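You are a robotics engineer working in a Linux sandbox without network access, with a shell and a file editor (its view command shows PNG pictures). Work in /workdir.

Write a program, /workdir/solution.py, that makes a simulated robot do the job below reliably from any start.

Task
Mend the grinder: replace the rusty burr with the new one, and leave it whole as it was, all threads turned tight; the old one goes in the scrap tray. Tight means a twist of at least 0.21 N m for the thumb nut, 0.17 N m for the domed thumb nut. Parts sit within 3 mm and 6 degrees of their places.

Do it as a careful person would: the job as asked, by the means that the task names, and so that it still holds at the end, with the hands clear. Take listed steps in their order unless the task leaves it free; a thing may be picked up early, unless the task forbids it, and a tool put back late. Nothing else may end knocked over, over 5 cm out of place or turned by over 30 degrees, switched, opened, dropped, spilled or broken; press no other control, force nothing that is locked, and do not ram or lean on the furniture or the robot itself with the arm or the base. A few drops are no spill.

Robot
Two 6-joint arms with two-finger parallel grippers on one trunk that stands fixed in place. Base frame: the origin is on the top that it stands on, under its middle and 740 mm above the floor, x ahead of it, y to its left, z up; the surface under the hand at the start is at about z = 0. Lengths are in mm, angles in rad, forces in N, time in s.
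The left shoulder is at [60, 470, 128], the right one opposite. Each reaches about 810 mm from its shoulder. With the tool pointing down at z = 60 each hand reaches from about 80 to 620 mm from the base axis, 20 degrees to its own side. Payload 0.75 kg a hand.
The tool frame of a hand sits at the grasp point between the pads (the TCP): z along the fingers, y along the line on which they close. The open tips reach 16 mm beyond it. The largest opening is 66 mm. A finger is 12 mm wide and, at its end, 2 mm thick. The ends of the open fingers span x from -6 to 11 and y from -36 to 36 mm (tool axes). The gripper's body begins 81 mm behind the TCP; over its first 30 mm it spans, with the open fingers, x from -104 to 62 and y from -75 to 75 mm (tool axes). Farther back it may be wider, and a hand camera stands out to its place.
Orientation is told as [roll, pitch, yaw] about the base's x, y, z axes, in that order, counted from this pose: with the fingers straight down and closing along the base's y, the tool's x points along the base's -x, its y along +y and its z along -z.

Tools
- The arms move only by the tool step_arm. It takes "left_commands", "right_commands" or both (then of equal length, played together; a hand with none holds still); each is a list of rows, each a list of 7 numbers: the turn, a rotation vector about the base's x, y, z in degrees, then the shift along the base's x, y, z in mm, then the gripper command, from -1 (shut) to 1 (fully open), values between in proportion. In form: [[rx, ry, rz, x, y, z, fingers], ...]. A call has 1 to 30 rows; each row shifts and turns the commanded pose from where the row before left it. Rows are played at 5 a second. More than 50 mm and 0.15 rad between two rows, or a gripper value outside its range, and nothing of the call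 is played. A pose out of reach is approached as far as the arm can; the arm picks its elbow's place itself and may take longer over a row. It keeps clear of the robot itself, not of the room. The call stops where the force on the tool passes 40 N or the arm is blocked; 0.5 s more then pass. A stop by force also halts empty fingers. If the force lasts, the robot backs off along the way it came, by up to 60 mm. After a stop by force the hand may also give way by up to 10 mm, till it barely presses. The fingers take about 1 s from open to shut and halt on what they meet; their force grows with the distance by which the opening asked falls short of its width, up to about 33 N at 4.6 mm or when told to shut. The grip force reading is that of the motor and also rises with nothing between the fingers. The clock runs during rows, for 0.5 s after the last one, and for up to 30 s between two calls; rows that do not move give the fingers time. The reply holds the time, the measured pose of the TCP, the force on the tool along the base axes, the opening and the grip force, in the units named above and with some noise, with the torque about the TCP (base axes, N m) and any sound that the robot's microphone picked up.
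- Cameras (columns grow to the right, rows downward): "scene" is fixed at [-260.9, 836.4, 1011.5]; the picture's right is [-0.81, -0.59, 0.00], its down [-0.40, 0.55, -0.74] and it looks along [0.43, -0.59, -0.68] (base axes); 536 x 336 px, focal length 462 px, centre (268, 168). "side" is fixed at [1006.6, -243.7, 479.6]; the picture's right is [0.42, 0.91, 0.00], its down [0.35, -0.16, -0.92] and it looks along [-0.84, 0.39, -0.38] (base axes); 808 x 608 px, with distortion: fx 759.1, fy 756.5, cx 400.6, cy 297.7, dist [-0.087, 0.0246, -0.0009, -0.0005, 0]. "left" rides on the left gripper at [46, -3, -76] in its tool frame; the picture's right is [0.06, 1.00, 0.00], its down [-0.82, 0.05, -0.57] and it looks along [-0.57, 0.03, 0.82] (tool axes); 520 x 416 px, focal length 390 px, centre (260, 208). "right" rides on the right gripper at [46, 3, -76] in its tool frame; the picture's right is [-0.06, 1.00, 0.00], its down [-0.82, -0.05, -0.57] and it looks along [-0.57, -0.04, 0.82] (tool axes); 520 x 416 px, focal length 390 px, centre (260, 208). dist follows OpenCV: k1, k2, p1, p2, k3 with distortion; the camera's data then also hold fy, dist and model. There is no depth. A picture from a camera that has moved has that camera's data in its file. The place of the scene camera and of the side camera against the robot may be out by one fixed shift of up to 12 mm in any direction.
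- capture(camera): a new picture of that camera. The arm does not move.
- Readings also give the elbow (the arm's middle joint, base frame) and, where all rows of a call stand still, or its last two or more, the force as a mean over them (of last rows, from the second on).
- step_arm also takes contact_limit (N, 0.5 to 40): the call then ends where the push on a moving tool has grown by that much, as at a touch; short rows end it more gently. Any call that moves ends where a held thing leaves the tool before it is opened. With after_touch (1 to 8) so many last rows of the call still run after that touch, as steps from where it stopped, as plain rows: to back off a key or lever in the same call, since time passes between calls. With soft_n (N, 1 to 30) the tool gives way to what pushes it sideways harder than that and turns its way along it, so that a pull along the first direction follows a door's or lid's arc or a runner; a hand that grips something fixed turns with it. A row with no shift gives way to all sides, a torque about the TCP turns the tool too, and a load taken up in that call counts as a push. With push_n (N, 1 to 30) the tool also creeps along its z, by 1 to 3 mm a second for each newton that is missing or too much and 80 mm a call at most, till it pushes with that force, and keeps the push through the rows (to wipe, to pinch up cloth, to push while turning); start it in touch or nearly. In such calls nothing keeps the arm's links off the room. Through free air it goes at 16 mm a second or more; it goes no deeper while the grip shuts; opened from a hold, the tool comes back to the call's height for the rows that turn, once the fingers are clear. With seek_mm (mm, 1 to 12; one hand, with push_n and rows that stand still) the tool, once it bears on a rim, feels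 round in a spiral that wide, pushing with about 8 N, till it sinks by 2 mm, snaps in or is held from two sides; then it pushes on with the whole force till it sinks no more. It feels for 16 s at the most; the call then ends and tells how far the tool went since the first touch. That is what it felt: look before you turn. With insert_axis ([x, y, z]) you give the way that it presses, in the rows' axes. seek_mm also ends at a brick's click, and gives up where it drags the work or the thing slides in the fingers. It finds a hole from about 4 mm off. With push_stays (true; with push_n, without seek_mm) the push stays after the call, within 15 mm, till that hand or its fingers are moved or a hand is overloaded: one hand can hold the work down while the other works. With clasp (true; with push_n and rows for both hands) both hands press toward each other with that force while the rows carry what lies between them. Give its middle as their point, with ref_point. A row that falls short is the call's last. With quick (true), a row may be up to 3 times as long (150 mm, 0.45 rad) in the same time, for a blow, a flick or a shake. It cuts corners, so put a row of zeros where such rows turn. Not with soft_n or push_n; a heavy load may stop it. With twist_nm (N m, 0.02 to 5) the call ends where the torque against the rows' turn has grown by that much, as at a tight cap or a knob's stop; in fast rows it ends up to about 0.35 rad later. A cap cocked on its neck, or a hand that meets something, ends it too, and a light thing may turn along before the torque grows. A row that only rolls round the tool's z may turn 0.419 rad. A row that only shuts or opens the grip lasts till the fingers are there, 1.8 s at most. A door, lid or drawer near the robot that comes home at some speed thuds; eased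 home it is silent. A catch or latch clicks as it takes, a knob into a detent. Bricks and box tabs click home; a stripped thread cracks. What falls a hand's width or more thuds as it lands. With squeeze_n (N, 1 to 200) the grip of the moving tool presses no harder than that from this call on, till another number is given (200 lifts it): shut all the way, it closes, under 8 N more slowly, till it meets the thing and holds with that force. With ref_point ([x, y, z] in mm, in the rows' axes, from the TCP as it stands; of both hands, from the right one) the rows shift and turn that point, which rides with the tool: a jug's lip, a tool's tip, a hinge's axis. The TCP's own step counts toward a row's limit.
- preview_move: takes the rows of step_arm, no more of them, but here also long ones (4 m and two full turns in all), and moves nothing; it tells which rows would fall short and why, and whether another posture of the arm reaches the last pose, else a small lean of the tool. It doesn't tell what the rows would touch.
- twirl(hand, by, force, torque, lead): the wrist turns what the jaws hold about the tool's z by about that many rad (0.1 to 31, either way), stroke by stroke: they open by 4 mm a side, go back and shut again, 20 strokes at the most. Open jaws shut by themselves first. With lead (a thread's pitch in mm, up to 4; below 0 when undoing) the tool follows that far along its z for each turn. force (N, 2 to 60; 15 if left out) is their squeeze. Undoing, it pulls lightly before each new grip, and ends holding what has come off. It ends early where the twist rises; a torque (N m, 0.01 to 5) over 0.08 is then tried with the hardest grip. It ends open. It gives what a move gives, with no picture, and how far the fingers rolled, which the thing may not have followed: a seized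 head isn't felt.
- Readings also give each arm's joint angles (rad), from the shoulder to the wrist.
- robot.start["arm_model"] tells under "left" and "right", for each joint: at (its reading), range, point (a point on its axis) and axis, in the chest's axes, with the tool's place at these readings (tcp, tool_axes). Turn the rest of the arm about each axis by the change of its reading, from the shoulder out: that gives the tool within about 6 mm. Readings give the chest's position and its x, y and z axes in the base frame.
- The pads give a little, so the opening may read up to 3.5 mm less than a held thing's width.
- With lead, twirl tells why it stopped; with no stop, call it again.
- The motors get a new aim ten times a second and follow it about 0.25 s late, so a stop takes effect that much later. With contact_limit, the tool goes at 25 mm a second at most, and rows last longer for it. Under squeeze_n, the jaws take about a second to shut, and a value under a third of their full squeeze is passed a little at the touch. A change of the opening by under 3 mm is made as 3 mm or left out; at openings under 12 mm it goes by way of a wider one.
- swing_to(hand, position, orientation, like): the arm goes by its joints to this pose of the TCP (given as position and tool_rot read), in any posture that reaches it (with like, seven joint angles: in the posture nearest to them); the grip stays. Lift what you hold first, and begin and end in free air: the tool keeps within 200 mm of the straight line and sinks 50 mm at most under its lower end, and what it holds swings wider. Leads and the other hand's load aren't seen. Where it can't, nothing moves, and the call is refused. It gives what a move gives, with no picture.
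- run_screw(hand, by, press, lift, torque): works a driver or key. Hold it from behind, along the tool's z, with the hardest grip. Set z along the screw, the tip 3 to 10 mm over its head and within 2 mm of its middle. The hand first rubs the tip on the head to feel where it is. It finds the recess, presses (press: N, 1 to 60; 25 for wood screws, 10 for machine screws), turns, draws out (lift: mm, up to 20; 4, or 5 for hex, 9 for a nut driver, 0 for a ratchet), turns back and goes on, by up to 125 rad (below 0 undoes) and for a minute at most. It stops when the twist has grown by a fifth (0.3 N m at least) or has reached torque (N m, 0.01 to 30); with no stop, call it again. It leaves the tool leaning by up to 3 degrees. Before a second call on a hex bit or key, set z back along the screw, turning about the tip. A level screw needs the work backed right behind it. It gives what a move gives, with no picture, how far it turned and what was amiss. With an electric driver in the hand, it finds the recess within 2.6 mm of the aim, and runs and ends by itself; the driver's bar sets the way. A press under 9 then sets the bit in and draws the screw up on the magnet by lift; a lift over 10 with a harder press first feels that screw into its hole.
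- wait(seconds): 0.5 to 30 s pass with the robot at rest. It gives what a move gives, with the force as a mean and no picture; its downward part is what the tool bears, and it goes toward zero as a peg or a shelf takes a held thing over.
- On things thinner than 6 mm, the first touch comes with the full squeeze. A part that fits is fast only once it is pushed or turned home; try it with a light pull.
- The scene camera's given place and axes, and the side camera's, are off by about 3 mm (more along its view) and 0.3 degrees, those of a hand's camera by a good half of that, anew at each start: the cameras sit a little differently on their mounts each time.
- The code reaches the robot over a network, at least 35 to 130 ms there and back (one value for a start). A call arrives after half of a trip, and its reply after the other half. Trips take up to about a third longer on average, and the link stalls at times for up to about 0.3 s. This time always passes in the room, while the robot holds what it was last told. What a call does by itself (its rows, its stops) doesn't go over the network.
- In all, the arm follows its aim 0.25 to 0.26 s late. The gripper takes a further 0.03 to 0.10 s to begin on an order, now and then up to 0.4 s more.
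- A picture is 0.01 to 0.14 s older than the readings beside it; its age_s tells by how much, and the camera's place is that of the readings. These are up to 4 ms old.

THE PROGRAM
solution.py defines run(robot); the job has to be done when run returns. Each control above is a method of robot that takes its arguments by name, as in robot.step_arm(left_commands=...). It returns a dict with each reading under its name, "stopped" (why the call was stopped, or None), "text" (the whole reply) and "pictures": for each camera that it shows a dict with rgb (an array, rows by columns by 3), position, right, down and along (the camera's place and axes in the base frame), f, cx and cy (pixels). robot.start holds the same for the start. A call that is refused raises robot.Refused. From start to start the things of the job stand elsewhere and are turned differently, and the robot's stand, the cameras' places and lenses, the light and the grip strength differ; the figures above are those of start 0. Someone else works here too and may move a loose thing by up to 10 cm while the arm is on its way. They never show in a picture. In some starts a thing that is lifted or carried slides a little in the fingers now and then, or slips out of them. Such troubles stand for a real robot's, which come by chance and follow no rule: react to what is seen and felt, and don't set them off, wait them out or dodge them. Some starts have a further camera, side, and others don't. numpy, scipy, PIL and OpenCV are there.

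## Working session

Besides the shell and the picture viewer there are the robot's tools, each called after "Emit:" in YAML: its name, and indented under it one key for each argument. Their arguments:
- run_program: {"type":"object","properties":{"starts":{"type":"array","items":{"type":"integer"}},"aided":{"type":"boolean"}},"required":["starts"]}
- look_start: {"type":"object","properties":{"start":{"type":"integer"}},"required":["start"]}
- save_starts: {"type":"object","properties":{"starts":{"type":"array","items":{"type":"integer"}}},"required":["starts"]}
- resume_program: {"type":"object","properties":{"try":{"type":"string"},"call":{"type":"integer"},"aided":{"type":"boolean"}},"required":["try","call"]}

Start 0 reads:
clock: 0.0
left_position: [300.4, 469.8, 325.8]
left_tool_rot: [0.002, 0.007, -0.004]
left_force: [0.4, 1.1, 0.5]
left_wrist_torque: [0.01, 0.02, 0.01]
left_grip_width: 66.0
left_gripper_force: 0.1
left_joint angles: [0.003, -0.337, 0.0, 1.587, -0.002, 1.901, -0.002]
left_elbow: [17.0, 470.1, 430.8]
right_position: [260.9, -127.0, 302.8]
right_tool_rot: [-0.009, 0.007, 0.002]
right_force: [0.4, 0.2, -0.5]
right_wrist_torque: [-0.02, -0.02, 0.0]
right_grip_width: 66.0
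right_gripper_force: 0.0
right_joint angles: [1.04, 0.185, 0.0, 1.08, 0.002, 1.888, 1.038]
right_elbow: [117.0, -372.1, 411.9]
chest position: [0.0, 0.0, 128.0]
chest axes: [[1.0, -0.0002, 0.0], [0.0002, 1.0, 0.0], [0.0, 0.0, 1.0]]
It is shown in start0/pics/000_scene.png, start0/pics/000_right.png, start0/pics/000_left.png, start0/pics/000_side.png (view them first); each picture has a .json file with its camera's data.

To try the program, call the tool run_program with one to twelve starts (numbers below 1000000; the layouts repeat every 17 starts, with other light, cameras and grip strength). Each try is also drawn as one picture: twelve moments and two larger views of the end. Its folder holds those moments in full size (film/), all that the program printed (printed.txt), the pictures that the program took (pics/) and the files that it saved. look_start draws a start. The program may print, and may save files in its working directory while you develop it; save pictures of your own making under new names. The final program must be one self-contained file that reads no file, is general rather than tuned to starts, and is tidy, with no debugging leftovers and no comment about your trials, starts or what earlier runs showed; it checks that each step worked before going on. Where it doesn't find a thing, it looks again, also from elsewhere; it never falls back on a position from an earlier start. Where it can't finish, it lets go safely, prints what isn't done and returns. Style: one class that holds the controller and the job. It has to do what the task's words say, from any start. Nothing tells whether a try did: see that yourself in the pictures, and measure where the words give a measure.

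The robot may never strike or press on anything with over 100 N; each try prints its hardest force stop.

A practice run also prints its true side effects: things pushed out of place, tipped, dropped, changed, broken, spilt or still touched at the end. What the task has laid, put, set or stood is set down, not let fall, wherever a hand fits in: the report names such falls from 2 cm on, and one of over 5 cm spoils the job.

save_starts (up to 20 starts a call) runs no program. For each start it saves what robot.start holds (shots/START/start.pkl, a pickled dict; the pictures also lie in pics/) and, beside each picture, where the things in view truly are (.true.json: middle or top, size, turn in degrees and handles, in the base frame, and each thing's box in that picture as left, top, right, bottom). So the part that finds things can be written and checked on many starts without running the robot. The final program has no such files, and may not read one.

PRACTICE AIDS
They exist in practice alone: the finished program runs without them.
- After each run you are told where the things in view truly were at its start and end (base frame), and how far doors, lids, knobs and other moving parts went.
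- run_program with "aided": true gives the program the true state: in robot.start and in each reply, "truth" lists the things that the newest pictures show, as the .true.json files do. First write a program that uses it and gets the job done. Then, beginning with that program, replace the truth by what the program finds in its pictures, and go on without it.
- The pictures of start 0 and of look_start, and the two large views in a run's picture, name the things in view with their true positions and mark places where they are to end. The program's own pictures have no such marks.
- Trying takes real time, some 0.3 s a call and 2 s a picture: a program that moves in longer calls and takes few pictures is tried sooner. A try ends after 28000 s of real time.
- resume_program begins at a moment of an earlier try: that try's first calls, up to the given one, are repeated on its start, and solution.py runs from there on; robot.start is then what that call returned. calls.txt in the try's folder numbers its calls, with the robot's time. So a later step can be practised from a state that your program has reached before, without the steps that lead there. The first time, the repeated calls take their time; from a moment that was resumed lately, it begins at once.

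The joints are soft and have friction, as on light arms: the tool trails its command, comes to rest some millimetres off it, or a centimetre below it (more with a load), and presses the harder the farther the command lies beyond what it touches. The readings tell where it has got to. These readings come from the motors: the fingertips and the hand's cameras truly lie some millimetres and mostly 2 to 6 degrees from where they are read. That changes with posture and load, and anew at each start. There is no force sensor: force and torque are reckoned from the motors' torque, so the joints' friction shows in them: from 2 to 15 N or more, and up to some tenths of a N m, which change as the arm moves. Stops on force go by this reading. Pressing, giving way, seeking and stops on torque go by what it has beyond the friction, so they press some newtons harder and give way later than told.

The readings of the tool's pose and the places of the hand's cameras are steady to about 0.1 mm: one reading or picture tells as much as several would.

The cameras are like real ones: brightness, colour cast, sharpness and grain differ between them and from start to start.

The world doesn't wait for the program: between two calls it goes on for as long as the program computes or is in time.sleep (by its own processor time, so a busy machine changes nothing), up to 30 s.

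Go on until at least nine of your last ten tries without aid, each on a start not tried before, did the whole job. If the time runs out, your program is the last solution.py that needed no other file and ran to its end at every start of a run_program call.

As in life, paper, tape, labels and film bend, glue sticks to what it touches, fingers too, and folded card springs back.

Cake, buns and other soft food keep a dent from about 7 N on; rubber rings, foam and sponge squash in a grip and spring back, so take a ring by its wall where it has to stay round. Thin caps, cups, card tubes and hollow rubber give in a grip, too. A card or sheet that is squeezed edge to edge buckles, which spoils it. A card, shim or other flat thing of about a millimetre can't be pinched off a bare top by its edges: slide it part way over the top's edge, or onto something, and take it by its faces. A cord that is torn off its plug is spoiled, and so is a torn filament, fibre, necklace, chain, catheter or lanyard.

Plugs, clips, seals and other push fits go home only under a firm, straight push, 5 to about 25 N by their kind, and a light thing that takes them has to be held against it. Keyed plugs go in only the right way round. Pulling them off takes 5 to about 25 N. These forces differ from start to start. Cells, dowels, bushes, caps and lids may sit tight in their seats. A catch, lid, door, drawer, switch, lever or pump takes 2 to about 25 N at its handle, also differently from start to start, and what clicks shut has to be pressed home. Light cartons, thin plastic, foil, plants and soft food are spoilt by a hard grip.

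```bash
cd /workdir; ls -laR . | head -50; cat start0/pics/*.json; nproc; free -g; python3 -V; pip list 2>/dev/null
```

```text
.:
total 16
drwxr-xr-x  4 agent agent 4096 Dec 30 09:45 .
drwxr-xr-x 22 root  root  4096 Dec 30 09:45 ..
drwxr-xr-x  2 agent agent 4096 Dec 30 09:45 pics
drwxr-xr-x  3 agent agent 4096 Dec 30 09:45 start0

./pics:
total 8
drwxr-xr-x 2 agent agent 4096 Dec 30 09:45 .
drwxr-xr-x 4 agent agent 4096 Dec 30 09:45 ..

./start0:
total 12
drwxr-xr-x 3 agent agent 4096 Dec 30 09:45 .
drwxr-xr-x 4 agent agent 4096 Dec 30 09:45 ..
drwxr-xr-x 2 agent agent 4096 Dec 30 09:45 pics

./start0/pics:
total 1436
drwxr-xr-x 2 agent agent   4096 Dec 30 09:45 .
drwxr-xr-x 3 agent agent   4096 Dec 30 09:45 ..
-rw-r--r-- 1 agent agent    194 Jan  1  1970 000_left.json
-rw-r--r-- 1 agent agent 300389 Jan  1  1970 000_left.png
-rw-r--r-- 1 agent agent    198 Jan  1  1970 000_right.json
-rw-r--r-- 1 agent agent 238134 Jan  1  1970 000_right.png
-rw-r--r-- 1 agent agent    198 Jan  1  1970 000_scene.json
-rw-r--r-- 1 agent agent 298421 Jan  1  1970 000_scene.png
-rw-r--r-- 1 agent agent    274 Jan  1  1970 000_side.json
-rw-r--r-- 1 agent agent 598122 Jan  1  1970 000_side.png
{"position": [254.2, 467.1, 402.0], "right": [-0.057, 0.9984, 0.0024], "down": [0.8212, 0.0456, 0.5689], "along": [0.5678, 0.0344, -0.8225], "f": 390.1, "cx": 260.0, "cy": 208.0, "age_s": 0.115}{"position": [214.6, -122.4, 378.5], "right": [0.0582, 0.9982, -0.0095], "down": [0.8212, -0.0425, 0.5689], "along": [0.5675, -0.0409, -0.8223], "f": 390.1, "cx": 260.0, "cy": 208.0, "age_s": 0.137}{"position": [-260.9, 836.4, 1011.5], "right": [-0.8084, -0.5886, 0.0], "down": [-0.3988, 0.5478, -0.7354], "along": [0.4328, -0.5945, -0.6776], "f": 461.6, "cx": 268.0, "cy": 168.0, "age_s": 0.123}{"position": [1006.6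, -243.7, 479.6], "right": [0.4171, 0.9088, 0.0], "down": [0.348, -0.1597, -0.9238], "along": [-0.8396, 0.3854, -0.3829], "f": 759.1, "cx": 400.6, "cy": 297.7, "fy": 756.5, "dist": [-0.087, 0.0246, -0.0009, -0.0005, 0], "model": "radial", "age_s": 0.134}2
               total        used        free      shared  buff/cache   available
Mem:               3           0           3           0           0           3
Swap:              0           0           0
Python 3.13.15
```

View /workdir/start0/pics/000_scene.png

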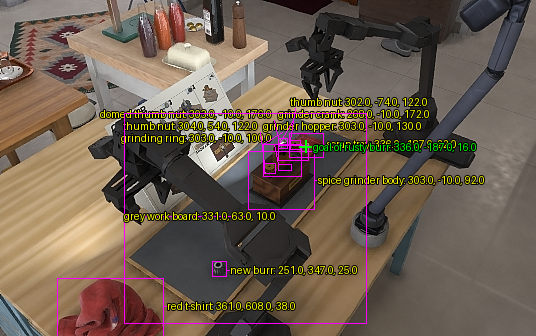

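View /workdir/start0/pics/000_side.png

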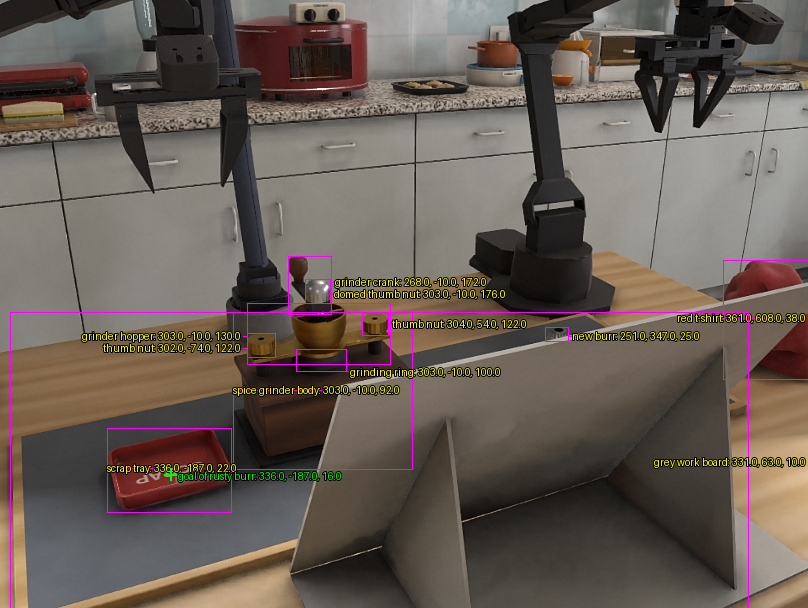

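View /workdir/start0/pics/000_right.png

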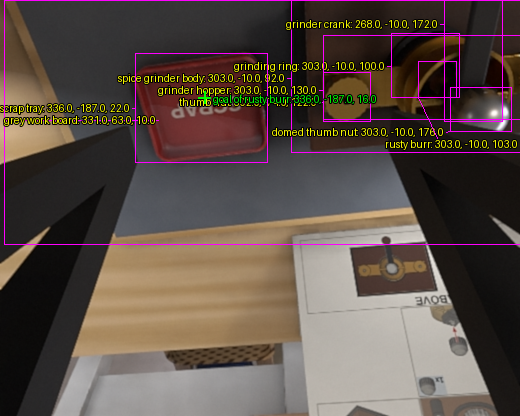

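View /workdir/start0/pics/000_left.png

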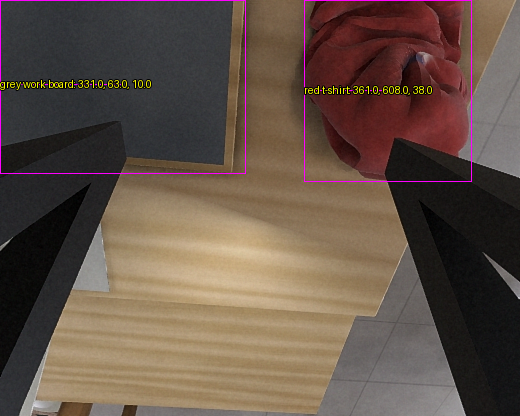

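Emit:
save_starts:
  starts: [0,1,2,3,4,5,6,7,8,9,10,11,12,13,14,15,16]

```text
shots/0: start.pkl, pics/000_scene.true.json, pics/000_right.true.json, pics/000_left.true.json, pics/000_side.true.json
shots/1: start.pkl, pics/000_scene.true.json, pics/000_right.true.json, pics/000_left.true.json, pics/000_side.true.json
shots/2: start.pkl, pics/000_scene.true.json, pics/000_right.true.json, pics/000_left.true.json, pics/000_side.true.json
shots/3: start.pkl, pics/000_scene.true.json, pics/000_right.true.json, pics/000_left.true.json, pics/000_side.true.json
shots/4: start.pkl, pics/000_scene.true.json, pics/000_right.true.json, pics/000_left.true.json, pics/000_side.true.json
shots/5: start.pkl, pics/000_scene.true.json, pics/000_right.true.json, pics/000_left.true.json, pics/000_side.true.json
shots/6: start.pkl, pics/000_scene.true.json, pics/000_right.true.json, pics/000_left.true.json, pics/000_side.true.json
shots/7: start.pkl, pics/000_scene.true.json, pics/000_right.true.json, pics/000_left.true.json, pics/000_side.true.json
shots/8: start.pkl, pics/000_scene.true.json, pics/000_right.true.json, pics/000_left.true.json, pics/000_side.true.json
shots/9: start.pkl, pics/000_scene.true.json, pics/000_right.true.json, pics/000_left.true.json, pics/000_side.true.json
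shots/10: start.pkl, pics/000_scene.true.json, pics/000_right.true.json, pics/000_left.true.json, pics/000_side.true.json
shots/11: start.pkl, pics/000_scene.true.json, pics/000_right.true.json, pics/000_left.true.json, pics/000_side.true.json
shots/12: start.pkl, pics/000_scene.true.json, pics/000_right.true.json, pics/000_left.true.json, pics/000_side.true.json
shots/13: start.pkl, pics/000_scene.true.json, pics/000_right.true.json, pics/000_left.true.json, pics/000_side.true.json
shots/14: start.pkl, pics/000_scene.true.json, pics/000_right.true.json, pics/000_left.true.json, pics/000_side.true.json
shots/15: start.pkl, pics/000_scene.true.json, pics/000_right.true.json, pics/000_left.true.json, pics/000_side.true.json
shots/16: start.pkl, pics/000_scene.true.json, pics/000_right.true.json, pics/000_left.true.json, pics/000_side.true.json
```

```bash
cd /workdir; ls shots/0 shots/0/pics; cat shots/0/pics/000_scene.true.json; echo; python3 -c "
import pickle
s=pickle.load(open('shots/0/start.pkl','rb'))
for k,v in s.items():
    if k=='pictures':
        for c,p in v.items(): print(c,{a:(b if a!='rgb' else b.shape) for a,b in p.items()})
    else: print(k,':',v)
"
```

```text
shots/0:
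pics
start.pkl

shots/0/pics:
000_left.json
000_left.png
000_left.true.json
000_right.json
000_right.png
000_right.true.json
000_scene.json
000_scene.png
000_scene.true.json
000_side.json
000_side.png
000_side.true.json
{"time_s": 0.0, "things": [{"name": "spice grinder body", "centre": [303.0, -10.0, 92.0], "size": [180.0, 120.0, 161.0], "yaw": -91.0, "tilt": 0, "foot_top_z": [12.0, 173.0], "box": [248, 151, 314, 209]}, {"name": "new burr", "centre": [251.0, 347.0, 25.0], "size": [34.0, 34.0, 26.0], "yaw": -138.0, "tilt": 0, "foot_top_z": [12.0, 38.0], "box": [212, 261, 226, 276]}, {"name": "grinding ring", "centre": [303.0, -10.0, 100.0], "size": [54.0, 54.0, 20.0], "yaw": -91.0, "tilt": 0, "foot_top_z": [90.0, 110.0], "box": [278, 164, 291, 170]}, {"name": "grinder hopper", "centre": [303.0, -10.0, 130.0], "size": [154.0, 58.0, 40.0], "yaw": -91.0, "tilt": 0, "foot_top_z": [110.0, 150.0], "box": [263, 144, 301, 176]}, {"name": "grinder crank", "centre": [268.0, -10.0, 172.0], "size": [22.0, 92.0, 36.0], "yaw": -91.0, "tilt": 0, "foot_top_z": [154.0, 190.0], "box": [278, 145, 308, 160]}, {"name": "thumb nut", "centre": [304.0, 54.0, 122.0], "size": [28.0, 28.0, 17.0], "yaw": -91.0, "tilt": 0, "foot_top_z": [114.0, 131.0], "box": [264, 163, 275, 173]}, {"name": "thumb nut", "centre": [302.0, -74.0, 122.0], "size": [28.0, 28.0, 17.0], "yaw": -91.0, "tilt": 0, "foot_top_z": [114.0, 131.0], "box": [290, 140, 300, 149]}, {"name": "domed thumb nut", "centre": [303.0, -10.0, 176.0], "size": [25.0, 25.0, 21.0], "yaw": -89.0, "tilt": 0, "foot_top_z": [166.0, 187.0], "box": [278, 138, 287, 148]}, {"name": "rusty burr", "centre": [303.0, -10.0, 103.0], "size": [34.0, 34.0, 26.0], "yaw": -91.0, "tilt": 0, "foot_top_z": [90.0, 116.0]}, {"name": "sumac scrap", "top": [336.0, -187.0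, 16.0], "size": [104.0, 84.0], "yaw": -89.0}, {"name": "scrap tray", "centre": [336.0, -187.0, 22.0], "size": [110.0, 90.0, 20.0], "yaw": -89.0, "tilt": 0, "foot_top_z": [12.0, 32.0], "box": [289, 133, 323, 157]}, {"name": "red t-shirt", "centre": [361.0, 608.0, 38.0], "corners": [[466.0, 667.0, 7.0], [278.0, 655.0, 6.0], [254.0, 542.0, 7.0], [385.0, 537.0, 10.0]], "top_z": 132.0, "own_corners": [[361.0, 534.0, 1.0], [347.0, 607.0, 1.0], [454.0, 661.0, 1.0], [276.0, 558.0, 1.0]], "lies_open": 0.19, "neck": [370.0, 687.0, 7.0], "box": [57, 278, 163, 336]}, {"name": "grey work board", "centre": [331.0, 63.0, 10.0], "size": [800.0, 310.0, 20.0], "yaw": -89.0, "tilt": 0, "foot_top_z": [0.0, 20.0], "box": [124, 113, 366, 323]}]}
stopped : None
text : clock: 0.0
left_position: [300.4, 469.8, 325.8]
left_tool_rot: [0.002, 0.007, -0.004]
left_force: [0.4, 1.1, 0.5]
left_wrist_torque: [0.01, 0.02, 0.01]
left_grip_width: 66.0
left_gripper_force: 0.1
left_joint angles: [0.003, -0.337, 0.0, 1.587, -0.002, 1.901, -0.002]
left_elbow: [17.0, 470.1, 430.8]
right_position: [260.9, -127.0, 302.8]
right_tool_rot: [-0.009, 0.007, 0.002]
right_force: [0.4, 0.2, -0.5]
right_wrist_torque: [-0.02, -0.02, 0.0]
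right_grip_width: 66.0
right_gripper_force: 0.0
right_joint angles: [1.04, 0.185, 0.0, 1.08, 0.002, 1.888, 1.038]
right_elbow: [117.0, -372.1, 411.9]
chest position: [0.0, 0.0, 128.0]
chest axes: [[1.0, -0.0002, 0.0], [0.0002, 1.0, 0.0], [0.0, 0.0, 1.0]]
clock : 0.0
left_position : [300.4, 469.8, 325.8]
left_tool_rot : [0.002, 0.007, -0.004]
left_force : [0.4, 1.1, 0.5]
left_wrist_torque : [0.01, 0.02, 0.01]
left_grip_width : 66.0
left_gripper_force : 0.1
left_joint angles : [0.003, -0.337, 0.0, 1.587, -0.002, 1.901, -0.002]
left_elbow : [17.0, 470.1, 430.8]
right_position : [260.9, -127.0, 302.8]
right_tool_rot : [-0.009, 0.007, 0.002]
right_force : [0.4, 0.2, -0.5]
right_wrist_torque : [-0.02, -0.02, 0.0]
right_grip_width : 66.0
right_gripper_force : 0.0
right_joint angles : [1.04, 0.185, 0.0, 1.08, 0.002, 1.888, 1.038]
right_elbow : [117.0, -372.1, 411.9]
chest position : [0.0, 0.0, 128.0]
chest axes : [[1.0, -0.0002, 0.0], [0.0002, 1.0, 0.0], [0.0, 0.0, 1.0]]
scene {'position': array([-260.9,  836.4, 1011.5]), 'right': array([-0.8084, -0.5886,  0.    ]), 'down': array([-0.3988,  0.5478, -0.7354]), 'along': array([ 0.4328, -0.5945, -0.6776]), 'f': 461.6, 'cx': 268.0, 'cy': 168.0, 'age_s': 0.123, 'rgb': (336, 536, 3)}
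right {'position': array([ 214.6, -122.4,  378.5]), 'right': array([ 0.0582,  0.9982, -0.0095]), 'down': array([ 0.8212, -0.0425,  0.5689]), 'along': array([ 0.5675, -0.0409, -0.8223]), 'f': 390.1, 'cx': 260.0, 'cy': 208.0, 'age_s': 0.137, 'rgb': (416, 520, 3)}
left {'position': array([254.2, 467.1, 402. ]), 'right': array([-0.057 ,  0.9984,  0.0024]), 'down': array([0.8212, 0.0456, 0.5689]), 'along': array([ 0.5678,  0.0344, -0.8225]), 'f': 390.1, 'cx': 260.0, 'cy': 208.0, 'age_s': 0.115, 'rgb': (416, 520, 3)}
side {'position': array([1006.6, -243.7,  479.6]), 'right': array([0.4171, 0.9088, 0.    ]), 'down': array([ 0.348 , -0.1597, -0.9238]), 'along': array([-0.8396,  0.3854, -0.3829]), 'f': 759.1, 'cx': 400.6, 'cy': 297.7, 'fy': 756.5, 'dist': array([-0.087 ,  0.0246, -0.0009, -0.0005,  0.    ]), 'model': 'radial', 'age_s': 0.134, 'rgb': (608, 808, 3)}
arm_model : {'left': {'at': [0.00297, -0.3365, 0.00017, 1.58598, -0.00175, 1.89979, -0.00122], 'range': [[-3.05433, 3.05433], [-1.81514, 1.22173], [0.0, 0.0], [0.03491, 3.10669], [-3.05433, 3.05433], [-1.8326, 2.19911], [-3.05433, 3.05433]], 'point': [[60.0, 470.0, -48.0], [60.0, 470.0, 0.0], [60.0, 470.0, 0.0], [17.2, 470.1, 302.9], [207.0, 469.6, 366.0], [301.8, 469.3, 397.6], [301.0, 469.5, 292.8]], 'axis': [[0.0, 0.0, -1.0], [0.0029, 1.0, 0.0], [0.0, 0.0, 0.0], [0.0029, 1.0, 0.0], [-0.9489, 0.0028, -0.3157], [0.0023, 1.0, 0.0017], [0.0079, -0.0017, 1.0]], 'slides': [False, False, False, False, False, False, False], 'tcp': [300.3, 469.6, 197.8], 'tool_axes': [[-1.0, 0.0027, 0.0071], [0.0027, 1.0, 0.0017], [-0.0071, 0.0017, -1.0]]}, 'right': {'at': [1.04004, 0.185, 0.0, 1.07949, 0.00227, 1.88914, 1.03847], 'range': [[-3.05433, 3.05433], [-1.81514, 1.22173], [0.0, 0.0], [0.03491, 3.10669], [-3.05433, 3.05433], [-1.8326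, 2.19911], [-3.05433, 3.05433]], 'point': [[60.0, -470.0, -48.0], [60.0, -470.0, 0.0], [60.0, -470.0, 0.0], [117.6, -371.9, 284.0], [214.1, -207.4, 344.2], [262.4, -125.2, 374.4], [261.5, -126.2, 269.6]], 'axis': [[0.0, 0.0, 1.0], [-0.8624, 0.5062, 0.0], [0.0, 0.0, 0.0], [-0.8624, 0.5062, 0.0], [0.4826, 0.8223, 0.3014], [-0.8628, 0.5056, 0.0022], [-0.0081, -0.0094, -0.9999]], 'slides': [False, False, False, False, False, False, False], 'tcp': [260.8, -127.1, 174.7], 'tool_axes': [[-1.0, -0.0015, 0.0073], [-0.0016, 1.0, -0.0094], [-0.0073, -0.0094, -0.9999]]}}
```

```bash
cd /workdir; python3 -c "
import pickle,json,glob
for i in range(17):
    s=pickle.load(open(f'shots/{i}/start.pkl','rb'))
    print('==',i,list(s['pictures']),s['left_position'],s['right_position'],s['chest position'], s['arm_model']['left']['point'][1], s['pictures']['scene']['position'], s['pictures']['scene']['f'],s['pictures']['scene']['rgb'].shape, s['pictures']['left']['f'], s['pictures']['left']['rgb'].shape)
    th={}
    for f in glob.glob(f'shots/{i}/pics/*.true.json'):
        for t in json.load(open(f))['things']:
            th[(t['name'],tuple(t.get('centre',t.get('top'))))]=t
    for k,t in sorted(th.items()):
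        print('   ',k,t.get('size'),t.get('yaw'),t.get('foot_top_z'))
"
```

```text
== 0 ['scene', 'right', 'left', 'side'] [300.4, 469.8, 325.8] [260.9, -127.0, 302.8] [0.0, 0.0, 128.0] [60.0, 470.0, 0.0] [-260.9  836.4 1011.5] 461.6 (336, 536, 3) 390.1 (416, 520, 3)
    ('domed thumb nut', (303.0, -10.0, 176.0)) [25.0, 25.0, 21.0] -89.0 [166.0, 187.0]
    ('grey work board', (331.0, 63.0, 10.0)) [800.0, 310.0, 20.0] -89.0 [0.0, 20.0]
    ('grinder crank', (268.0, -10.0, 172.0)) [22.0, 92.0, 36.0] -91.0 [154.0, 190.0]
    ('grinder hopper', (303.0, -10.0, 130.0)) [154.0, 58.0, 40.0] -91.0 [110.0, 150.0]
    ('grinding ring', (303.0, -10.0, 100.0)) [54.0, 54.0, 20.0] -91.0 [90.0, 110.0]
    ('new burr', (251.0, 347.0, 25.0)) [34.0, 34.0, 26.0] -138.0 [12.0, 38.0]
    ('red t-shirt', (361.0, 608.0, 38.0)) None None None
    ('rusty burr', (303.0, -10.0, 103.0)) [34.0, 34.0, 26.0] -91.0 [90.0, 116.0]
    ('scrap tray', (336.0, -187.0, 22.0)) [110.0, 90.0, 20.0] -89.0 [12.0, 32.0]
    ('spice grinder body', (303.0, -10.0, 92.0)) [180.0, 120.0, 161.0] -91.0 [12.0, 173.0]
    ('sumac scrap', (336.0, -187.0, 16.0)) [104.0, 84.0] -89.0 None
    ('thumb nut', (302.0, -74.0, 122.0)) [28.0, 28.0, 17.0] -91.0 [114.0, 131.0]
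    ('thumb nut', (304.0, 54.0, 122.0)) [28.0, 28.0, 17.0] -91.0 [114.0, 131.0]
== 1 ['scene', 'right', 'left', 'side'] [268.2, 111.6, 302.7] [267.7, -112.0, 303.3] [-0.0, 0.1, 128.0] [60.0, 470.0, 0.0] [781.  187.2 813.1] 394.2 (336, 536, 3) 390.1 (416, 520, 3)
    ('domed thumb nut', (397.0, 36.0, 176.0)) [25.0, 25.0, 21.0] -82.0 [166.0, 187.0]
    ('grey work board', (335.0, 80.0, 10.0)) [800.0, 310.0, 20.0] -90.0 [0.0, 20.0]
    ('grinder crank', (362.0, 31.0, 172.0)) [22.0, 92.0, 36.0] -82.0 [154.0, 190.0]
    ('grinder hopper', (397.0, 36.0, 130.0)) [154.0, 58.0, 40.0] -82.0 [110.0, 150.0]
    ('grinding ring', (397.0, 36.0, 100.0)) [54.0, 54.0, 20.0] -82.0 [90.0, 110.0]
    ('leaflet', (605.0, 95.0, 133.0)) [420.0, 193.0, 265.0] -90.0 [0.0, 265.0]
    ('new burr', (211.0, 161.0, 25.0)) [34.0, 34.0, 26.0] 47.0 [12.0, 38.0]
    ('rusty burr', (397.0, 36.0, 103.0)) [34.0, 34.0, 26.0] -82.0 [90.0, 116.0]
    ('scrap tray', (335.0, -170.0, 22.0)) [110.0, 90.0, 20.0] -90.0 [12.0, 32.0]
    ('spice grinder body', (397.0, 36.0, 92.0)) [180.0, 120.0, 161.0] -82.0 [12.0, 173.0]
    ('sumac scrap', (335.0, -170.0, 16.0)) [104.0, 84.0] -90.0 None
    ('thumb nut', (389.0, 99.0, 122.0)) [28.0, 28.0, 17.0] -82.0 [114.0, 131.0]
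    ('thumb nut', (405.0, -28.0, 122.0)) [28.0, 28.0, 17.0] -82.0 [114.0, 131.0]
== 2 ['scene', 'right', 'left', 'side'] [300.4, 188.2, 304.0] [300.4, -469.8, 326.2] [-0.2, -0.1, 127.8] [60.0, 470.0, 0.0] [-127.1 -706.  1169.3] 461.6 (336, 536, 3) 390.1 (416, 520, 3)
    ('domed thumb nut', (343.0, 104.0, 176.0)) [25.0, 25.0, 21.0] -133.0 [166.0, 187.0]
    ('grey work board', (321.0, 59.0, 10.0)) [800.0, 310.0, 20.0] -92.0 [0.0, 20.0]
    ('grinder crank', (317.0, 128.0, 172.0)) [22.0, 92.0, 36.0] -133.0 [154.0, 190.0]
    ('grinder hopper', (343.0, 104.0, 130.0)) [154.0, 58.0, 40.0] -133.0 [110.0, 150.0]
    ('grinding ring', (343.0, 104.0, 100.0)) [54.0, 54.0, 20.0] -133.0 [90.0, 110.0]
    ('leaflet', (605.0, 45.0, 133.0)) [420.0, 193.0, 265.0] -90.0 [0.0, 265.0]
    ('new burr', (280.0, 281.0, 25.0)) [34.0, 34.0, 26.0] -171.0 [12.0, 38.0]
    ('rusty burr', (343.0, 104.0, 103.0)) [34.0, 34.0, 26.0] -133.0 [90.0, 116.0]
    ('scrap tray', (313.0, -191.0, 22.0)) [110.0, 90.0, 20.0] -92.0 [12.0, 32.0]
    ('spice grinder body', (343.0, 104.0, 92.0)) [180.0, 120.0, 161.0] -133.0 [12.0, 173.0]
    ('sumac scrap', (313.0, -191.0, 16.0)) [104.0, 84.0] -92.0 None
    ('thumb nut', (299.0, 57.0, 122.0)) [28.0, 28.0, 17.0] -133.0 [114.0, 131.0]
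    ('thumb nut', (387.0, 151.0, 122.0)) [28.0, 28.0, 17.0] -133.0 [114.0, 131.0]
== 3 ['scene', 'right', 'left', 'side'] [267.9, 112.1, 302.8] [271.0, -104.0, 303.0] [-0.2, 0.0, 128.0] [60.0, 470.0, 0.0] [650.8 547.7 673.6] 386.9 (336, 536, 3) 390.1 (416, 520, 3)
    ('domed thumb nut', (366.0, 74.0, 176.0)) [25.0, 25.0, 21.0] -75.0 [166.0, 187.0]
    ('grey work board', (317.0, 49.0, 10.0)) [800.0, 310.0, 20.0] -91.0 [0.0, 20.0]
    ('grinder crank', (332.0, 65.0, 172.0)) [22.0, 92.0, 36.0] -75.0 [154.0, 190.0]
    ('grinder hopper', (366.0, 74.0, 130.0)) [154.0, 58.0, 40.0] -75.0 [110.0, 150.0]
    ('grinding ring', (366.0, 74.0, 100.0)) [54.0, 54.0, 20.0] -75.0 [90.0, 110.0]
    ('leaflet', (607.0, 90.0, 133.0)) [420.0, 193.0, 265.0] -90.0 [0.0, 265.0]
    ('new burr', (275.0, 225.0, 25.0)) [34.0, 34.0, 26.0] -144.0 [12.0, 38.0]
    ('rusty burr', (366.0, 74.0, 103.0)) [34.0, 34.0, 26.0] -75.0 [90.0, 116.0]
    ('scrap tray', (314.0, -201.0, 22.0)) [110.0, 90.0, 20.0] -91.0 [12.0, 32.0]
    ('spice grinder body', (366.0, 74.0, 92.0)) [180.0, 120.0, 161.0] -75.0 [12.0, 173.0]
    ('sumac scrap', (314.0, -201.0, 16.0)) [104.0, 84.0] -91.0 None
    ('thumb nut', (350.0, 136.0, 122.0)) [28.0, 28.0, 17.0] -75.0 [114.0, 131.0]
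    ('thumb nut', (383.0, 12.0, 122.0)) [28.0, 28.0, 17.0] -75.0 [114.0, 131.0]
== 4 ['scene', 'right', 'left', 'side'] [263.9, 121.5, 303.3] [279.7, -78.6, 302.3] [0.0, -0.0, 128.0] [60.0, 470.0, 0.0] [ 112.3 -570.9  661. ] 461.6 (336, 536, 3) 390.1 (416, 520, 3)
    ('domed thumb nut', (366.0, 54.0, 176.0)) [25.0, 25.0, 21.0] -76.0 [166.0, 187.0]
    ('grey work board', (322.0, 73.0, 10.0)) [800.0, 310.0, 20.0] -91.0 [0.0, 20.0]
    ('grinder crank', (331.0, 45.0, 172.0)) [22.0, 92.0, 36.0] -76.0 [154.0, 190.0]
    ('grinder hopper', (366.0, 54.0, 130.0)) [154.0, 58.0, 40.0] -76.0 [110.0, 150.0]
    ('grinding ring', (366.0, 54.0, 100.0)) [54.0, 54.0, 20.0] -76.0 [90.0, 110.0]
    ('leaflet', (605.0, 95.0, 133.0)) [420.0, 193.0, 265.0] -90.0 [0.0, 265.0]
    ('new burr', (250.0, 315.0, 25.0)) [34.0, 34.0, 26.0] 59.0 [12.0, 38.0]
    ('rusty burr', (366.0, 54.0, 103.0)) [34.0, 34.0, 26.0] -76.0 [90.0, 116.0]
    ('scrap tray', (319.0, -177.0, 22.0)) [110.0, 90.0, 20.0] -91.0 [12.0, 32.0]
    ('spice grinder body', (366.0, 54.0, 92.0)) [180.0, 120.0, 161.0] -76.0 [12.0, 173.0]
    ('sumac scrap', (319.0, -177.0, 16.0)) [104.0, 84.0] -91.0 None
    ('thumb nut', (350.0, 116.0, 122.0)) [28.0, 28.0, 17.0] -76.0 [114.0, 131.0]
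    ('thumb nut', (381.0, -9.0, 122.0)) [28.0, 28.0, 17.0] -76.0 [114.0, 131.0]
== 5 ['scene', 'right', 'left', 'side'] [260.1, 129.3, 302.7] [284.7, -57.8, 302.7] [0.0, 0.2, 128.0] [60.0, 470.0, 0.0] [670.8 316.5 832.8] 433.6 (336, 536, 3) 390.1 (416, 520, 3)
    ('domed thumb nut', (340.0, 92.0, 176.0)) [25.0, 25.0, 21.0] -93.0 [166.0, 187.0]
    ('grey work board', (335.0, 30.0, 10.0)) [800.0, 310.0, 20.0] -90.0 [0.0, 20.0]
    ('grinder crank', (305.0, 95.0, 172.0)) [22.0, 92.0, 36.0] -95.0 [154.0, 190.0]
    ('grinder hopper', (340.0, 92.0, 130.0)) [154.0, 58.0, 40.0] -95.0 [110.0, 150.0]
    ('grinding ring', (340.0, 92.0, 100.0)) [54.0, 54.0, 20.0] -95.0 [90.0, 110.0]
    ('leaflet', (605.0, 45.0, 133.0)) [420.0, 193.0, 265.0] -90.0 [0.0, 265.0]
    ('new burr', (167.0, 252.0, 19.0)) [34.0, 34.0, 26.0] -166.0 [-2.0, 41.0]
    ('rusty burr', (340.0, 92.0, 103.0)) [34.0, 34.0, 26.0] -95.0 [90.0, 116.0]
    ('scrap tray', (335.0, -220.0, 22.0)) [110.0, 90.0, 20.0] -90.0 [12.0, 32.0]
    ('spice grinder body', (340.0, 92.0, 92.0)) [180.0, 120.0, 161.0] -95.0 [12.0, 173.0]
    ('sumac scrap', (335.0, -220.0, 16.0)) [104.0, 84.0] -90.0 None
    ('thumb nut', (335.0, 28.0, 122.0)) [28.0, 28.0, 17.0] -95.0 [114.0, 131.0]
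    ('thumb nut', (345.0, 156.0, 122.0)) [28.0, 28.0, 17.0] -95.0 [114.0, 131.0]
== 6 ['scene', 'right', 'left', 'side'] [317.8, 273.0, 304.8] [285.0, -55.8, 302.2] [-0.0, -0.1, 128.2] [60.0, 470.0, 0.0] [-110.5 -364.7  738.4] 440.1 (336, 536, 3) 390.1 (416, 520, 3)
    ('domed thumb nut', (347.0, 145.0, 176.0)) [25.0, 25.0, 21.0] -139.0 [166.0, 187.0]
    ('grey work board', (321.0, 95.0, 10.0)) [800.0, 310.0, 20.0] -91.0 [0.0, 20.0]
    ('grinder crank', (324.0, 171.0, 172.0)) [22.0, 92.0, 36.0] -139.0 [154.0, 190.0]
    ('grinder hopper', (347.0, 145.0, 130.0)) [154.0, 58.0, 40.0] -139.0 [110.0, 150.0]
    ('grinding ring', (347.0, 145.0, 100.0)) [54.0, 54.0, 20.0] -139.0 [90.0, 110.0]
    ('leaflet', (605.0, 95.0, 133.0)) [420.0, 193.0, 265.0] -90.0 [0.0, 265.0]
    ('new burr', (180.0, 318.0, 25.0)) [34.0, 34.0, 26.0] -104.0 [12.0, 38.0]
    ('red t-shirt', (361.0, 608.0, 38.0)) None None None
    ('rusty burr', (347.0, 145.0, 103.0)) [34.0, 34.0, 26.0] -139.0 [90.0, 116.0]
    ('scrap tray', (316.0, -155.0, 22.0)) [110.0, 90.0, 20.0] -91.0 [12.0, 32.0]
    ('spice grinder body', (347.0, 145.0, 92.0)) [180.0, 120.0, 161.0] -139.0 [12.0, 173.0]
    ('sumac scrap', (316.0, -155.0, 16.0)) [104.0, 84.0] -91.0 None
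    ('thumb nut', (298.0, 103.0, 122.0)) [28.0, 28.0, 17.0] -139.0 [114.0, 131.0]
    ('thumb nut', (395.0, 187.0, 122.0)) [28.0, 28.0, 17.0] -139.0 [114.0, 131.0]
== 7 ['scene', 'right', 'left', 'side'] [298.8, 190.4, 303.9] [284.9, -54.5, 302.3] [-0.1, -0.0, 128.0] [60.0, 470.0, 0.0] [-377.7  729.9 1369.5] 461.6 (336, 536, 3) 390.1 (416, 520, 3)
    ('domed thumb nut', (354.0, 105.0, 176.0)) [25.0, 25.0, 21.0] -80.0 [166.0, 187.0]
    ('grey work board', (312.0, 1.0, 10.0)) [800.0, 310.0, 20.0] -90.0 [0.0, 20.0]
    ('grinder crank', (320.0, 99.0, 172.0)) [22.0, 92.0, 36.0] -80.0 [154.0, 190.0]
    ('grinder hopper', (354.0, 105.0, 130.0)) [154.0, 58.0, 40.0] -80.0 [110.0, 150.0]
    ('grinding ring', (354.0, 105.0, 100.0)) [54.0, 54.0, 20.0] -80.0 [90.0, 110.0]
    ('leaflet', (583.0, 32.0, 133.0)) [420.0, 193.0, 265.0] -90.0 [0.0, 265.0]
    ('new burr', (213.0, 138.0, 25.0)) [34.0, 34.0, 26.0] -26.0 [12.0, 38.0]
    ('red t-shirt', (360.0, 508.0, 38.0)) None None None
    ('rusty burr', (354.0, 105.0, 103.0)) [34.0, 34.0, 26.0] -80.0 [90.0, 116.0]
    ('scrap tray', (312.0, -249.0, 22.0)) [110.0, 90.0, 20.0] -90.0 [12.0, 32.0]
    ('spice grinder body', (354.0, 105.0, 92.0)) [180.0, 120.0, 161.0] -80.0 [12.0, 173.0]
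    ('sumac scrap', (312.0, -249.0, 16.0)) [104.0, 84.0] -90.0 None
    ('thumb nut', (344.0, 168.0, 122.0)) [28.0, 28.0, 17.0] -80.0 [114.0, 131.0]
    ('thumb nut', (365.0, 42.0, 122.0)) [28.0, 28.0, 17.0] -80.0 [114.0, 131.0]
== 8 ['scene', 'right', 'left', 'side'] [259.7, 130.8, 303.3] [275.3, -92.9, 302.5] [0.0, -0.2, 127.8] [60.0, 470.0, 0.0] [462.8 867.  956.9] 461.6 (336, 536, 3) 390.1 (416, 520, 3)
    ('domed thumb nut', (316.0, 49.0, 176.0)) [25.0, 25.0, 21.0] -85.0 [166.0, 187.0]
    ('grey work board', (331.0, 83.0, 10.0)) [800.0, 310.0, 20.0] -91.0 [0.0, 20.0]
    ('grinder crank', (280.0, 47.0, 172.0)) [22.0, 92.0, 36.0] -85.0 [154.0, 190.0]
    ('grinder hopper', (316.0, 49.0, 130.0)) [154.0, 58.0, 40.0] -86.0 [110.0, 150.0]
    ('grinding ring', (316.0, 49.0, 100.0)) [54.0, 54.0, 20.0] -86.0 [90.0, 110.0]
    ('leaflet', (605.0, 95.0, 133.0)) [420.0, 193.0, 265.0] -90.0 [0.0, 265.0]
    ('new burr', (232.0, 182.0, 25.0)) [34.0, 34.0, 26.0] -4.0 [12.0, 38.0]
    ('rusty burr', (316.0, 49.0, 103.0)) [34.0, 34.0, 26.0] -86.0 [90.0, 116.0]
    ('scrap tray', (328.0, -167.0, 22.0)) [110.0, 90.0, 20.0] -91.0 [12.0, 32.0]
    ('spice grinder body', (316.0, 49.0, 92.0)) [180.0, 120.0, 161.0] -86.0 [12.0, 173.0]
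    ('sumac scrap', (328.0, -167.0, 16.0)) [104.0, 84.0] -91.0 None
    ('thumb nut', (311.0, 113.0, 122.0)) [28.0, 28.0, 17.0] -86.0 [114.0, 131.0]
    ('thumb nut', (321.0, -15.0, 122.0)) [28.0, 28.0, 17.0] -86.0 [114.0, 131.0]
== 9 ['scene', 'right', 'left', 'side'] [260.5, 127.9, 303.0] [264.2, -118.8, 303.5] [0.0, 0.0, 128.2] [60.0, 470.0, 0.0] [-108.3 -325.9  788.6] 461.6 (336, 536, 3) 390.1 (416, 520, 3)
    ('domed thumb nut', (298.0, 31.0, 176.0)) [25.0, 25.0, 21.0] -50.0 [166.0, 187.0]
    ('grey work board', (335.0, 80.0, 10.0)) [800.0, 310.0, 20.0] -90.0 [0.0, 20.0]
    ('grinder crank', (271.0, 9.0, 172.0)) [22.0, 92.0, 36.0] -51.0 [154.0, 190.0]
    ('grinder hopper', (298.0, 31.0, 130.0)) [154.0, 58.0, 40.0] -51.0 [110.0, 150.0]
    ('grinding ring', (298.0, 31.0, 100.0)) [54.0, 54.0, 20.0] -51.0 [90.0, 110.0]
    ('leaflet', (607.0, 106.0, 133.0)) [420.0, 193.0, 265.0] -90.0 [0.0, 265.0]
    ('new burr', (196.0, 327.0, 25.0)) [34.0, 34.0, 26.0] 6.0 [12.0, 38.0]
    ('rusty burr', (298.0, 31.0, 103.0)) [34.0, 34.0, 26.0] -51.0 [90.0, 116.0]
    ('scrap tray', (335.0, -170.0, 22.0)) [110.0, 90.0, 20.0] -90.0 [12.0, 32.0]
    ('spice grinder body', (298.0, 31.0, 92.0)) [180.0, 120.0, 161.0] -51.0 [12.0, 173.0]
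    ('sumac scrap', (335.0, -170.0, 16.0)) [104.0, 84.0] -90.0 None
    ('thumb nut', (258.0, 81.0, 122.0)) [28.0, 28.0, 17.0] -51.0 [114.0, 131.0]
    ('thumb nut', (339.0, -19.0, 122.0)) [28.0, 28.0, 17.0] -51.0 [114.0, 131.0]
== 10 ['scene', 'right', 'left', 'side'] [280.8, 75.2, 302.6] [321.7, -267.8, 304.0] [-0.2, 0.0, 127.9] [60.0, 470.0, 0.0] [-145.8 -478.6  711.8] 461.6 (336, 536, 3) 390.1 (416, 520, 3)
    ('domed thumb nut', (322.0, -34.0, 176.0)) [25.0, 25.0, 21.0] -88.0 [166.0, 187.0]
    ('grey work board', (316.0, -14.0, 10.0)) [800.0, 310.0, 20.0] -88.0 [0.0, 20.0]
    ('grinder crank', (287.0, -35.0, 172.0)) [22.0, 92.0, 36.0] -88.0 [154.0, 190.0]
    ('grinder hopper', (322.0, -34.0, 130.0)) [154.0, 58.0, 40.0] -88.0 [110.0, 150.0]
    ('grinding ring', (322.0, -34.0, 100.0)) [54.0, 54.0, 20.0] -88.0 [90.0, 110.0]
    ('leaflet', (605.0, -5.0, 133.0)) [420.0, 193.0, 265.0] -90.0 [0.0, 265.0]
    ('new burr', (163.0, 209.0, 25.0)) [34.0, 34.0, 26.0] -18.0 [12.0, 38.0]
    ('rusty burr', (322.0, -34.0, 103.0)) [34.0, 34.0, 26.0] -88.0 [90.0, 116.0]
    ('scrap tray', (324.0, -264.0, 22.0)) [110.0, 90.0, 20.0] -88.0 [12.0, 32.0]
    ('spice grinder body', (322.0, -34.0, 92.0)) [180.0, 120.0, 161.0] -88.0 [12.0, 173.0]
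    ('sumac scrap', (324.0, -264.0, 16.0)) [104.0, 84.0] -88.0 None
    ('thumb nut', (320.0, 30.0, 122.0)) [28.0, 28.0, 17.0] -88.0 [114.0, 131.0]
    ('thumb nut', (324.0, -98.0, 122.0)) [28.0, 28.0, 17.0] -88.0 [114.0, 131.0]
== 11 ['scene', 'right', 'left', 'side'] [273.7, 96.5, 302.3] [258.5, -131.5, 303.3] [-0.0, -0.1, 128.0] [60.0, 470.0, 0.0] [ -57.  -721.5 1013.3] 461.6 (336, 536, 3) 390.1 (416, 520, 3)
    ('domed thumb nut', (263.0, 46.0, 176.0)) [25.0, 25.0, 21.0] -93.0 [166.0, 187.0]
    ('grey work board', (335.0, 80.0, 10.0)) [800.0, 310.0, 20.0] -90.0 [0.0, 20.0]
    ('grinder crank', (228.0, 48.0, 172.0)) [22.0, 92.0, 36.0] -94.0 [154.0, 190.0]
    ('grinder hopper', (263.0, 46.0, 130.0)) [154.0, 58.0, 40.0] -94.0 [110.0, 150.0]
    ('grinding ring', (263.0, 46.0, 100.0)) [54.0, 54.0, 20.0] -94.0 [90.0, 110.0]
    ('leaflet', (605.0, 95.0, 133.0)) [420.0, 193.0, 265.0] -90.0 [0.0, 265.0]
    ('new burr', (182.0, 284.0, 25.0)) [34.0, 34.0, 26.0] -96.0 [12.0, 38.0]
    ('rusty burr', (263.0, 46.0, 103.0)) [34.0, 34.0, 26.0] -94.0 [90.0, 116.0]
    ('scrap tray', (335.0, -170.0, 22.0)) [110.0, 90.0, 20.0] -90.0 [12.0, 32.0]
    ('spice grinder body', (263.0, 46.0, 92.0)) [180.0, 120.0, 161.0] -94.0 [12.0, 173.0]
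    ('sumac scrap', (335.0, -170.0, 16.0)) [104.0, 84.0] -90.0 None
    ('thumb nut', (259.0, -18.0, 122.0)) [28.0, 28.0, 17.0] -94.0 [114.0, 131.0]
    ('thumb nut', (267.0, 110.0, 122.0)) [28.0, 28.0, 17.0] -94.0 [114.0, 131.0]
== 12 ['scene', 'right', 'left', 'side'] [274.4, 96.0, 302.8] [274.9, -93.4, 302.5] [0.1, 0.1, 128.2] [60.0, 470.0, 0.0] [ 676.3 -428.4  708.1] 407.0 (336, 536, 3) 390.1 (416, 520, 3)
    ('domed thumb nut', (299.0, 48.0, 176.0)) [25.0, 25.0, 21.0] -107.0 [166.0, 187.0]
    ('grey work board', (335.0, 80.0, 10.0)) [800.0, 310.0, 20.0] -90.0 [0.0, 20.0]
    ('grinder crank', (265.0, 58.0, 172.0)) [22.0, 92.0, 36.0] -108.0 [154.0, 190.0]
    ('grinder hopper', (299.0, 48.0, 130.0)) [154.0, 58.0, 40.0] -108.0 [110.0, 150.0]
    ('grinding ring', (299.0, 48.0, 100.0)) [54.0, 54.0, 20.0] -108.0 [90.0, 110.0]
    ('leaflet', (605.0, 102.0, 133.0)) [420.0, 193.0, 265.0] -90.0 [0.0, 265.0]
    ('new burr', (228.0, 281.0, 25.0)) [34.0, 34.0, 26.0] 131.0 [12.0, 38.0]
    ('rusty burr', (299.0, 48.0, 103.0)) [34.0, 34.0, 26.0] -108.0 [90.0, 116.0]
    ('scrap tray', (335.0, -170.0, 22.0)) [110.0, 90.0, 20.0] -90.0 [12.0, 32.0]
    ('spice grinder body', (299.0, 48.0, 92.0)) [180.0, 120.0, 161.0] -108.0 [12.0, 173.0]
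    ('sumac scrap', (335.0, -170.0, 16.0)) [104.0, 84.0] -90.0 None
    ('thumb nut', (279.0, -13.0, 122.0)) [28.0, 28.0, 17.0] -108.0 [114.0, 131.0]
    ('thumb nut', (318.0, 109.0, 122.0)) [28.0, 28.0, 17.0] -108.0 [114.0, 131.0]
== 13 ['scene', 'right', 'left', 'side'] [290.8, 202.7, 303.9] [300.6, -470.1, 326.6] [0.0, 0.1, 127.9] [60.0, 470.0, 0.0] [-241.8  460.3  635.5] 409.7 (336, 536, 3) 390.1 (416, 520, 3)
    ('domed thumb nut', (370.0, 167.0, 176.0)) [25.0, 25.0, 21.0] -99.0 [166.0, 187.0]
    ('grey work board', (323.0, 0.0, 10.0)) [800.0, 310.0, 20.0] -92.0 [0.0, 20.0]
    ('grinder crank', (335.0, 172.0, 172.0)) [22.0, 92.0, 36.0] -99.0 [154.0, 190.0]
    ('grinder hopper', (370.0, 167.0, 130.0)) [154.0, 58.0, 40.0] -99.0 [110.0, 150.0]
    ('grinding ring', (370.0, 167.0, 100.0)) [54.0, 54.0, 20.0] -99.0 [90.0, 110.0]
    ('leaflet', (605.0, 95.0, 133.0)) [420.0, 193.0, 265.0] -90.0 [0.0, 265.0]
    ('new burr', (218.0, 253.0, 25.0)) [34.0, 34.0, 26.0] 37.0 [12.0, 38.0]
    ('rusty burr', (370.0, 167.0, 103.0)) [34.0, 34.0, 26.0] -99.0 [90.0, 116.0]
    ('scrap tray', (315.0, -250.0, 22.0)) [110.0, 90.0, 20.0] -92.0 [12.0, 32.0]
    ('spice grinder body', (370.0, 167.0, 92.0)) [180.0, 120.0, 161.0] -99.0 [12.0, 173.0]
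    ('sumac scrap', (315.0, -250.0, 16.0)) [104.0, 84.0] -92.0 None
    ('thumb nut', (360.0, 103.0, 122.0)) [28.0, 28.0, 17.0] -99.0 [114.0, 131.0]
    ('thumb nut', (380.0, 230.0, 122.0)) [28.0, 28.0, 17.0] -99.0 [114.0, 131.0]
== 14 ['scene', 'right', 'left', 'side'] [311.8, 169.6, 303.5] [277.1, -86.4, 303.0] [0.1, -0.1, 127.9] [60.0, 470.0, 0.0] [ 407.3 -558.7  708.2] 397.3 (336, 536, 3) 390.1 (416, 520, 3)
    ('domed thumb nut', (350.0, 41.0, 176.0)) [25.0, 25.0, 21.0] -133.0 [166.0, 187.0]
    ('grey work board', (320.0, 63.0, 10.0)) [800.0, 310.0, 20.0] -90.0 [0.0, 20.0]
    ('grinder crank', (324.0, 65.0, 172.0)) [22.0, 92.0, 36.0] -133.0 [154.0, 190.0]
    ('grinder hopper', (350.0, 41.0, 130.0)) [154.0, 58.0, 40.0] -133.0 [110.0, 150.0]
    ('grinding ring', (350.0, 41.0, 100.0)) [54.0, 54.0, 20.0] -133.0 [90.0, 110.0]
    ('leaflet', (604.0, 96.0, 133.0)) [420.0, 193.0, 265.0] -89.0 [0.0, 265.0]
    ('new burr', (274.0, 341.0, 25.0)) [34.0, 34.0, 26.0] 43.0 [12.0, 38.0]
    ('rusty burr', (350.0, 41.0, 103.0)) [34.0, 34.0, 26.0] -133.0 [90.0, 116.0]
    ('scrap tray', (320.0, -187.0, 22.0)) [110.0, 90.0, 20.0] -90.0 [12.0, 32.0]
    ('spice grinder body', (350.0, 41.0, 92.0)) [180.0, 120.0, 161.0] -133.0 [12.0, 173.0]
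    ('sumac scrap', (320.0, -187.0, 16.0)) [104.0, 84.0] -90.0 None
    ('thumb nut', (306.0, -6.0, 122.0)) [28.0, 28.0, 17.0] -133.0 [114.0, 131.0]
    ('thumb nut', (393.0, 88.0, 122.0)) [28.0, 28.0, 17.0] -133.0 [114.0, 131.0]
== 15 ['scene', 'right', 'left', 'side'] [282.6, 66.0, 302.5] [293.5, -198.0, 304.3] [-0.0, -0.0, 128.0] [60.0, 470.0, 0.0] [734.7  42.6 838.2] 384.9 (336, 536, 3) 390.1 (416, 520, 3)
    ('domed thumb nut', (334.0, -35.0, 176.0)) [25.0, 25.0, 21.0] -68.0 [166.0, 187.0]
    ('grey work board', (320.0, 14.0, 10.0)) [800.0, 310.0, 20.0] -88.0 [0.0, 20.0]
    ('grinder crank', (301.0, -48.0, 172.0)) [22.0, 92.0, 36.0] -68.0 [154.0, 190.0]
    ('grinder hopper', (334.0, -35.0, 130.0)) [154.0, 58.0, 40.0] -68.0 [110.0, 150.0]
    ('grinding ring', (334.0, -35.0, 100.0)) [54.0, 54.0, 20.0] -68.0 [90.0, 110.0]
    ('leaflet', (605.0, -5.0, 133.0)) [420.0, 193.0, 265.0] -90.0 [0.0, 265.0]
    ('new burr', (208.0, 155.0, 25.0)) [34.0, 34.0, 26.0] 53.0 [12.0, 38.0]
    ('rusty burr', (334.0, -35.0, 103.0)) [34.0, 34.0, 26.0] -68.0 [90.0, 116.0]
    ('scrap tray', (328.0, -235.0, 22.0)) [110.0, 90.0, 20.0] -88.0 [12.0, 32.0]
    ('spice grinder body', (334.0, -35.0, 92.0)) [180.0, 120.0, 161.0] -68.0 [12.0, 173.0]
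    ('sumac scrap', (328.0, -235.0, 16.0)) [104.0, 84.0] -88.0 None
    ('thumb nut', (310.0, 25.0, 122.0)) [28.0, 28.0, 17.0] -68.0 [114.0, 131.0]
    ('thumb nut', (357.0, -94.0, 122.0)) [28.0, 28.0, 17.0] -68.0 [114.0, 131.0]
== 16 ['scene', 'right', 'left', 'side'] [276.3, 88.5, 302.2] [259.3, -130.5, 303.6] [0.1, 0.1, 127.9] [60.0, 470.0, 0.0] [-431.7 -743.4 1318.6] 461.6 (336, 536, 3) 390.1 (416, 520, 3)
    ('domed thumb nut', (313.0, 27.0, 176.0)) [25.0, 25.0, 21.0] -93.0 [166.0, 187.0]
    ('grey work board', (323.0, 79.0, 10.0)) [800.0, 310.0, 20.0] -89.0 [0.0, 20.0]
    ('grinder crank', (278.0, 29.0, 172.0)) [22.0, 92.0, 36.0] -95.0 [154.0, 190.0]
    ('grinder hopper', (313.0, 27.0, 130.0)) [154.0, 58.0, 40.0] -95.0 [110.0, 150.0]
    ('grinding ring', (313.0, 27.0, 100.0)) [54.0, 54.0, 20.0] -95.0 [90.0, 110.0]
    ('leaflet', (605.0, 95.0, 133.0)) [420.0, 193.0, 265.0] -90.0 [0.0, 265.0]
    ('new burr', (278.0, 325.0, 25.0)) [34.0, 34.0, 26.0] 19.0 [12.0, 38.0]
    ('rusty burr', (313.0, 27.0, 103.0)) [34.0, 34.0, 26.0] -95.0 [90.0, 116.0]
    ('scrap tray', (326.0, -171.0, 22.0)) [110.0, 90.0, 20.0] -89.0 [12.0, 32.0]
    ('spice grinder body', (313.0, 27.0, 92.0)) [180.0, 120.0, 161.0] -95.0 [12.0, 173.0]
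    ('sumac scrap', (326.0, -171.0, 16.0)) [104.0, 84.0] -89.0 None
    ('thumb nut', (307.0, -37.0, 122.0)) [28.0, 28.0, 17.0] -95.0 [114.0, 131.0]
    ('thumb nut', (318.0, 90.0, 122.0)) [28.0, 28.0, 17.0] -95.0 [114.0, 131.0]
```

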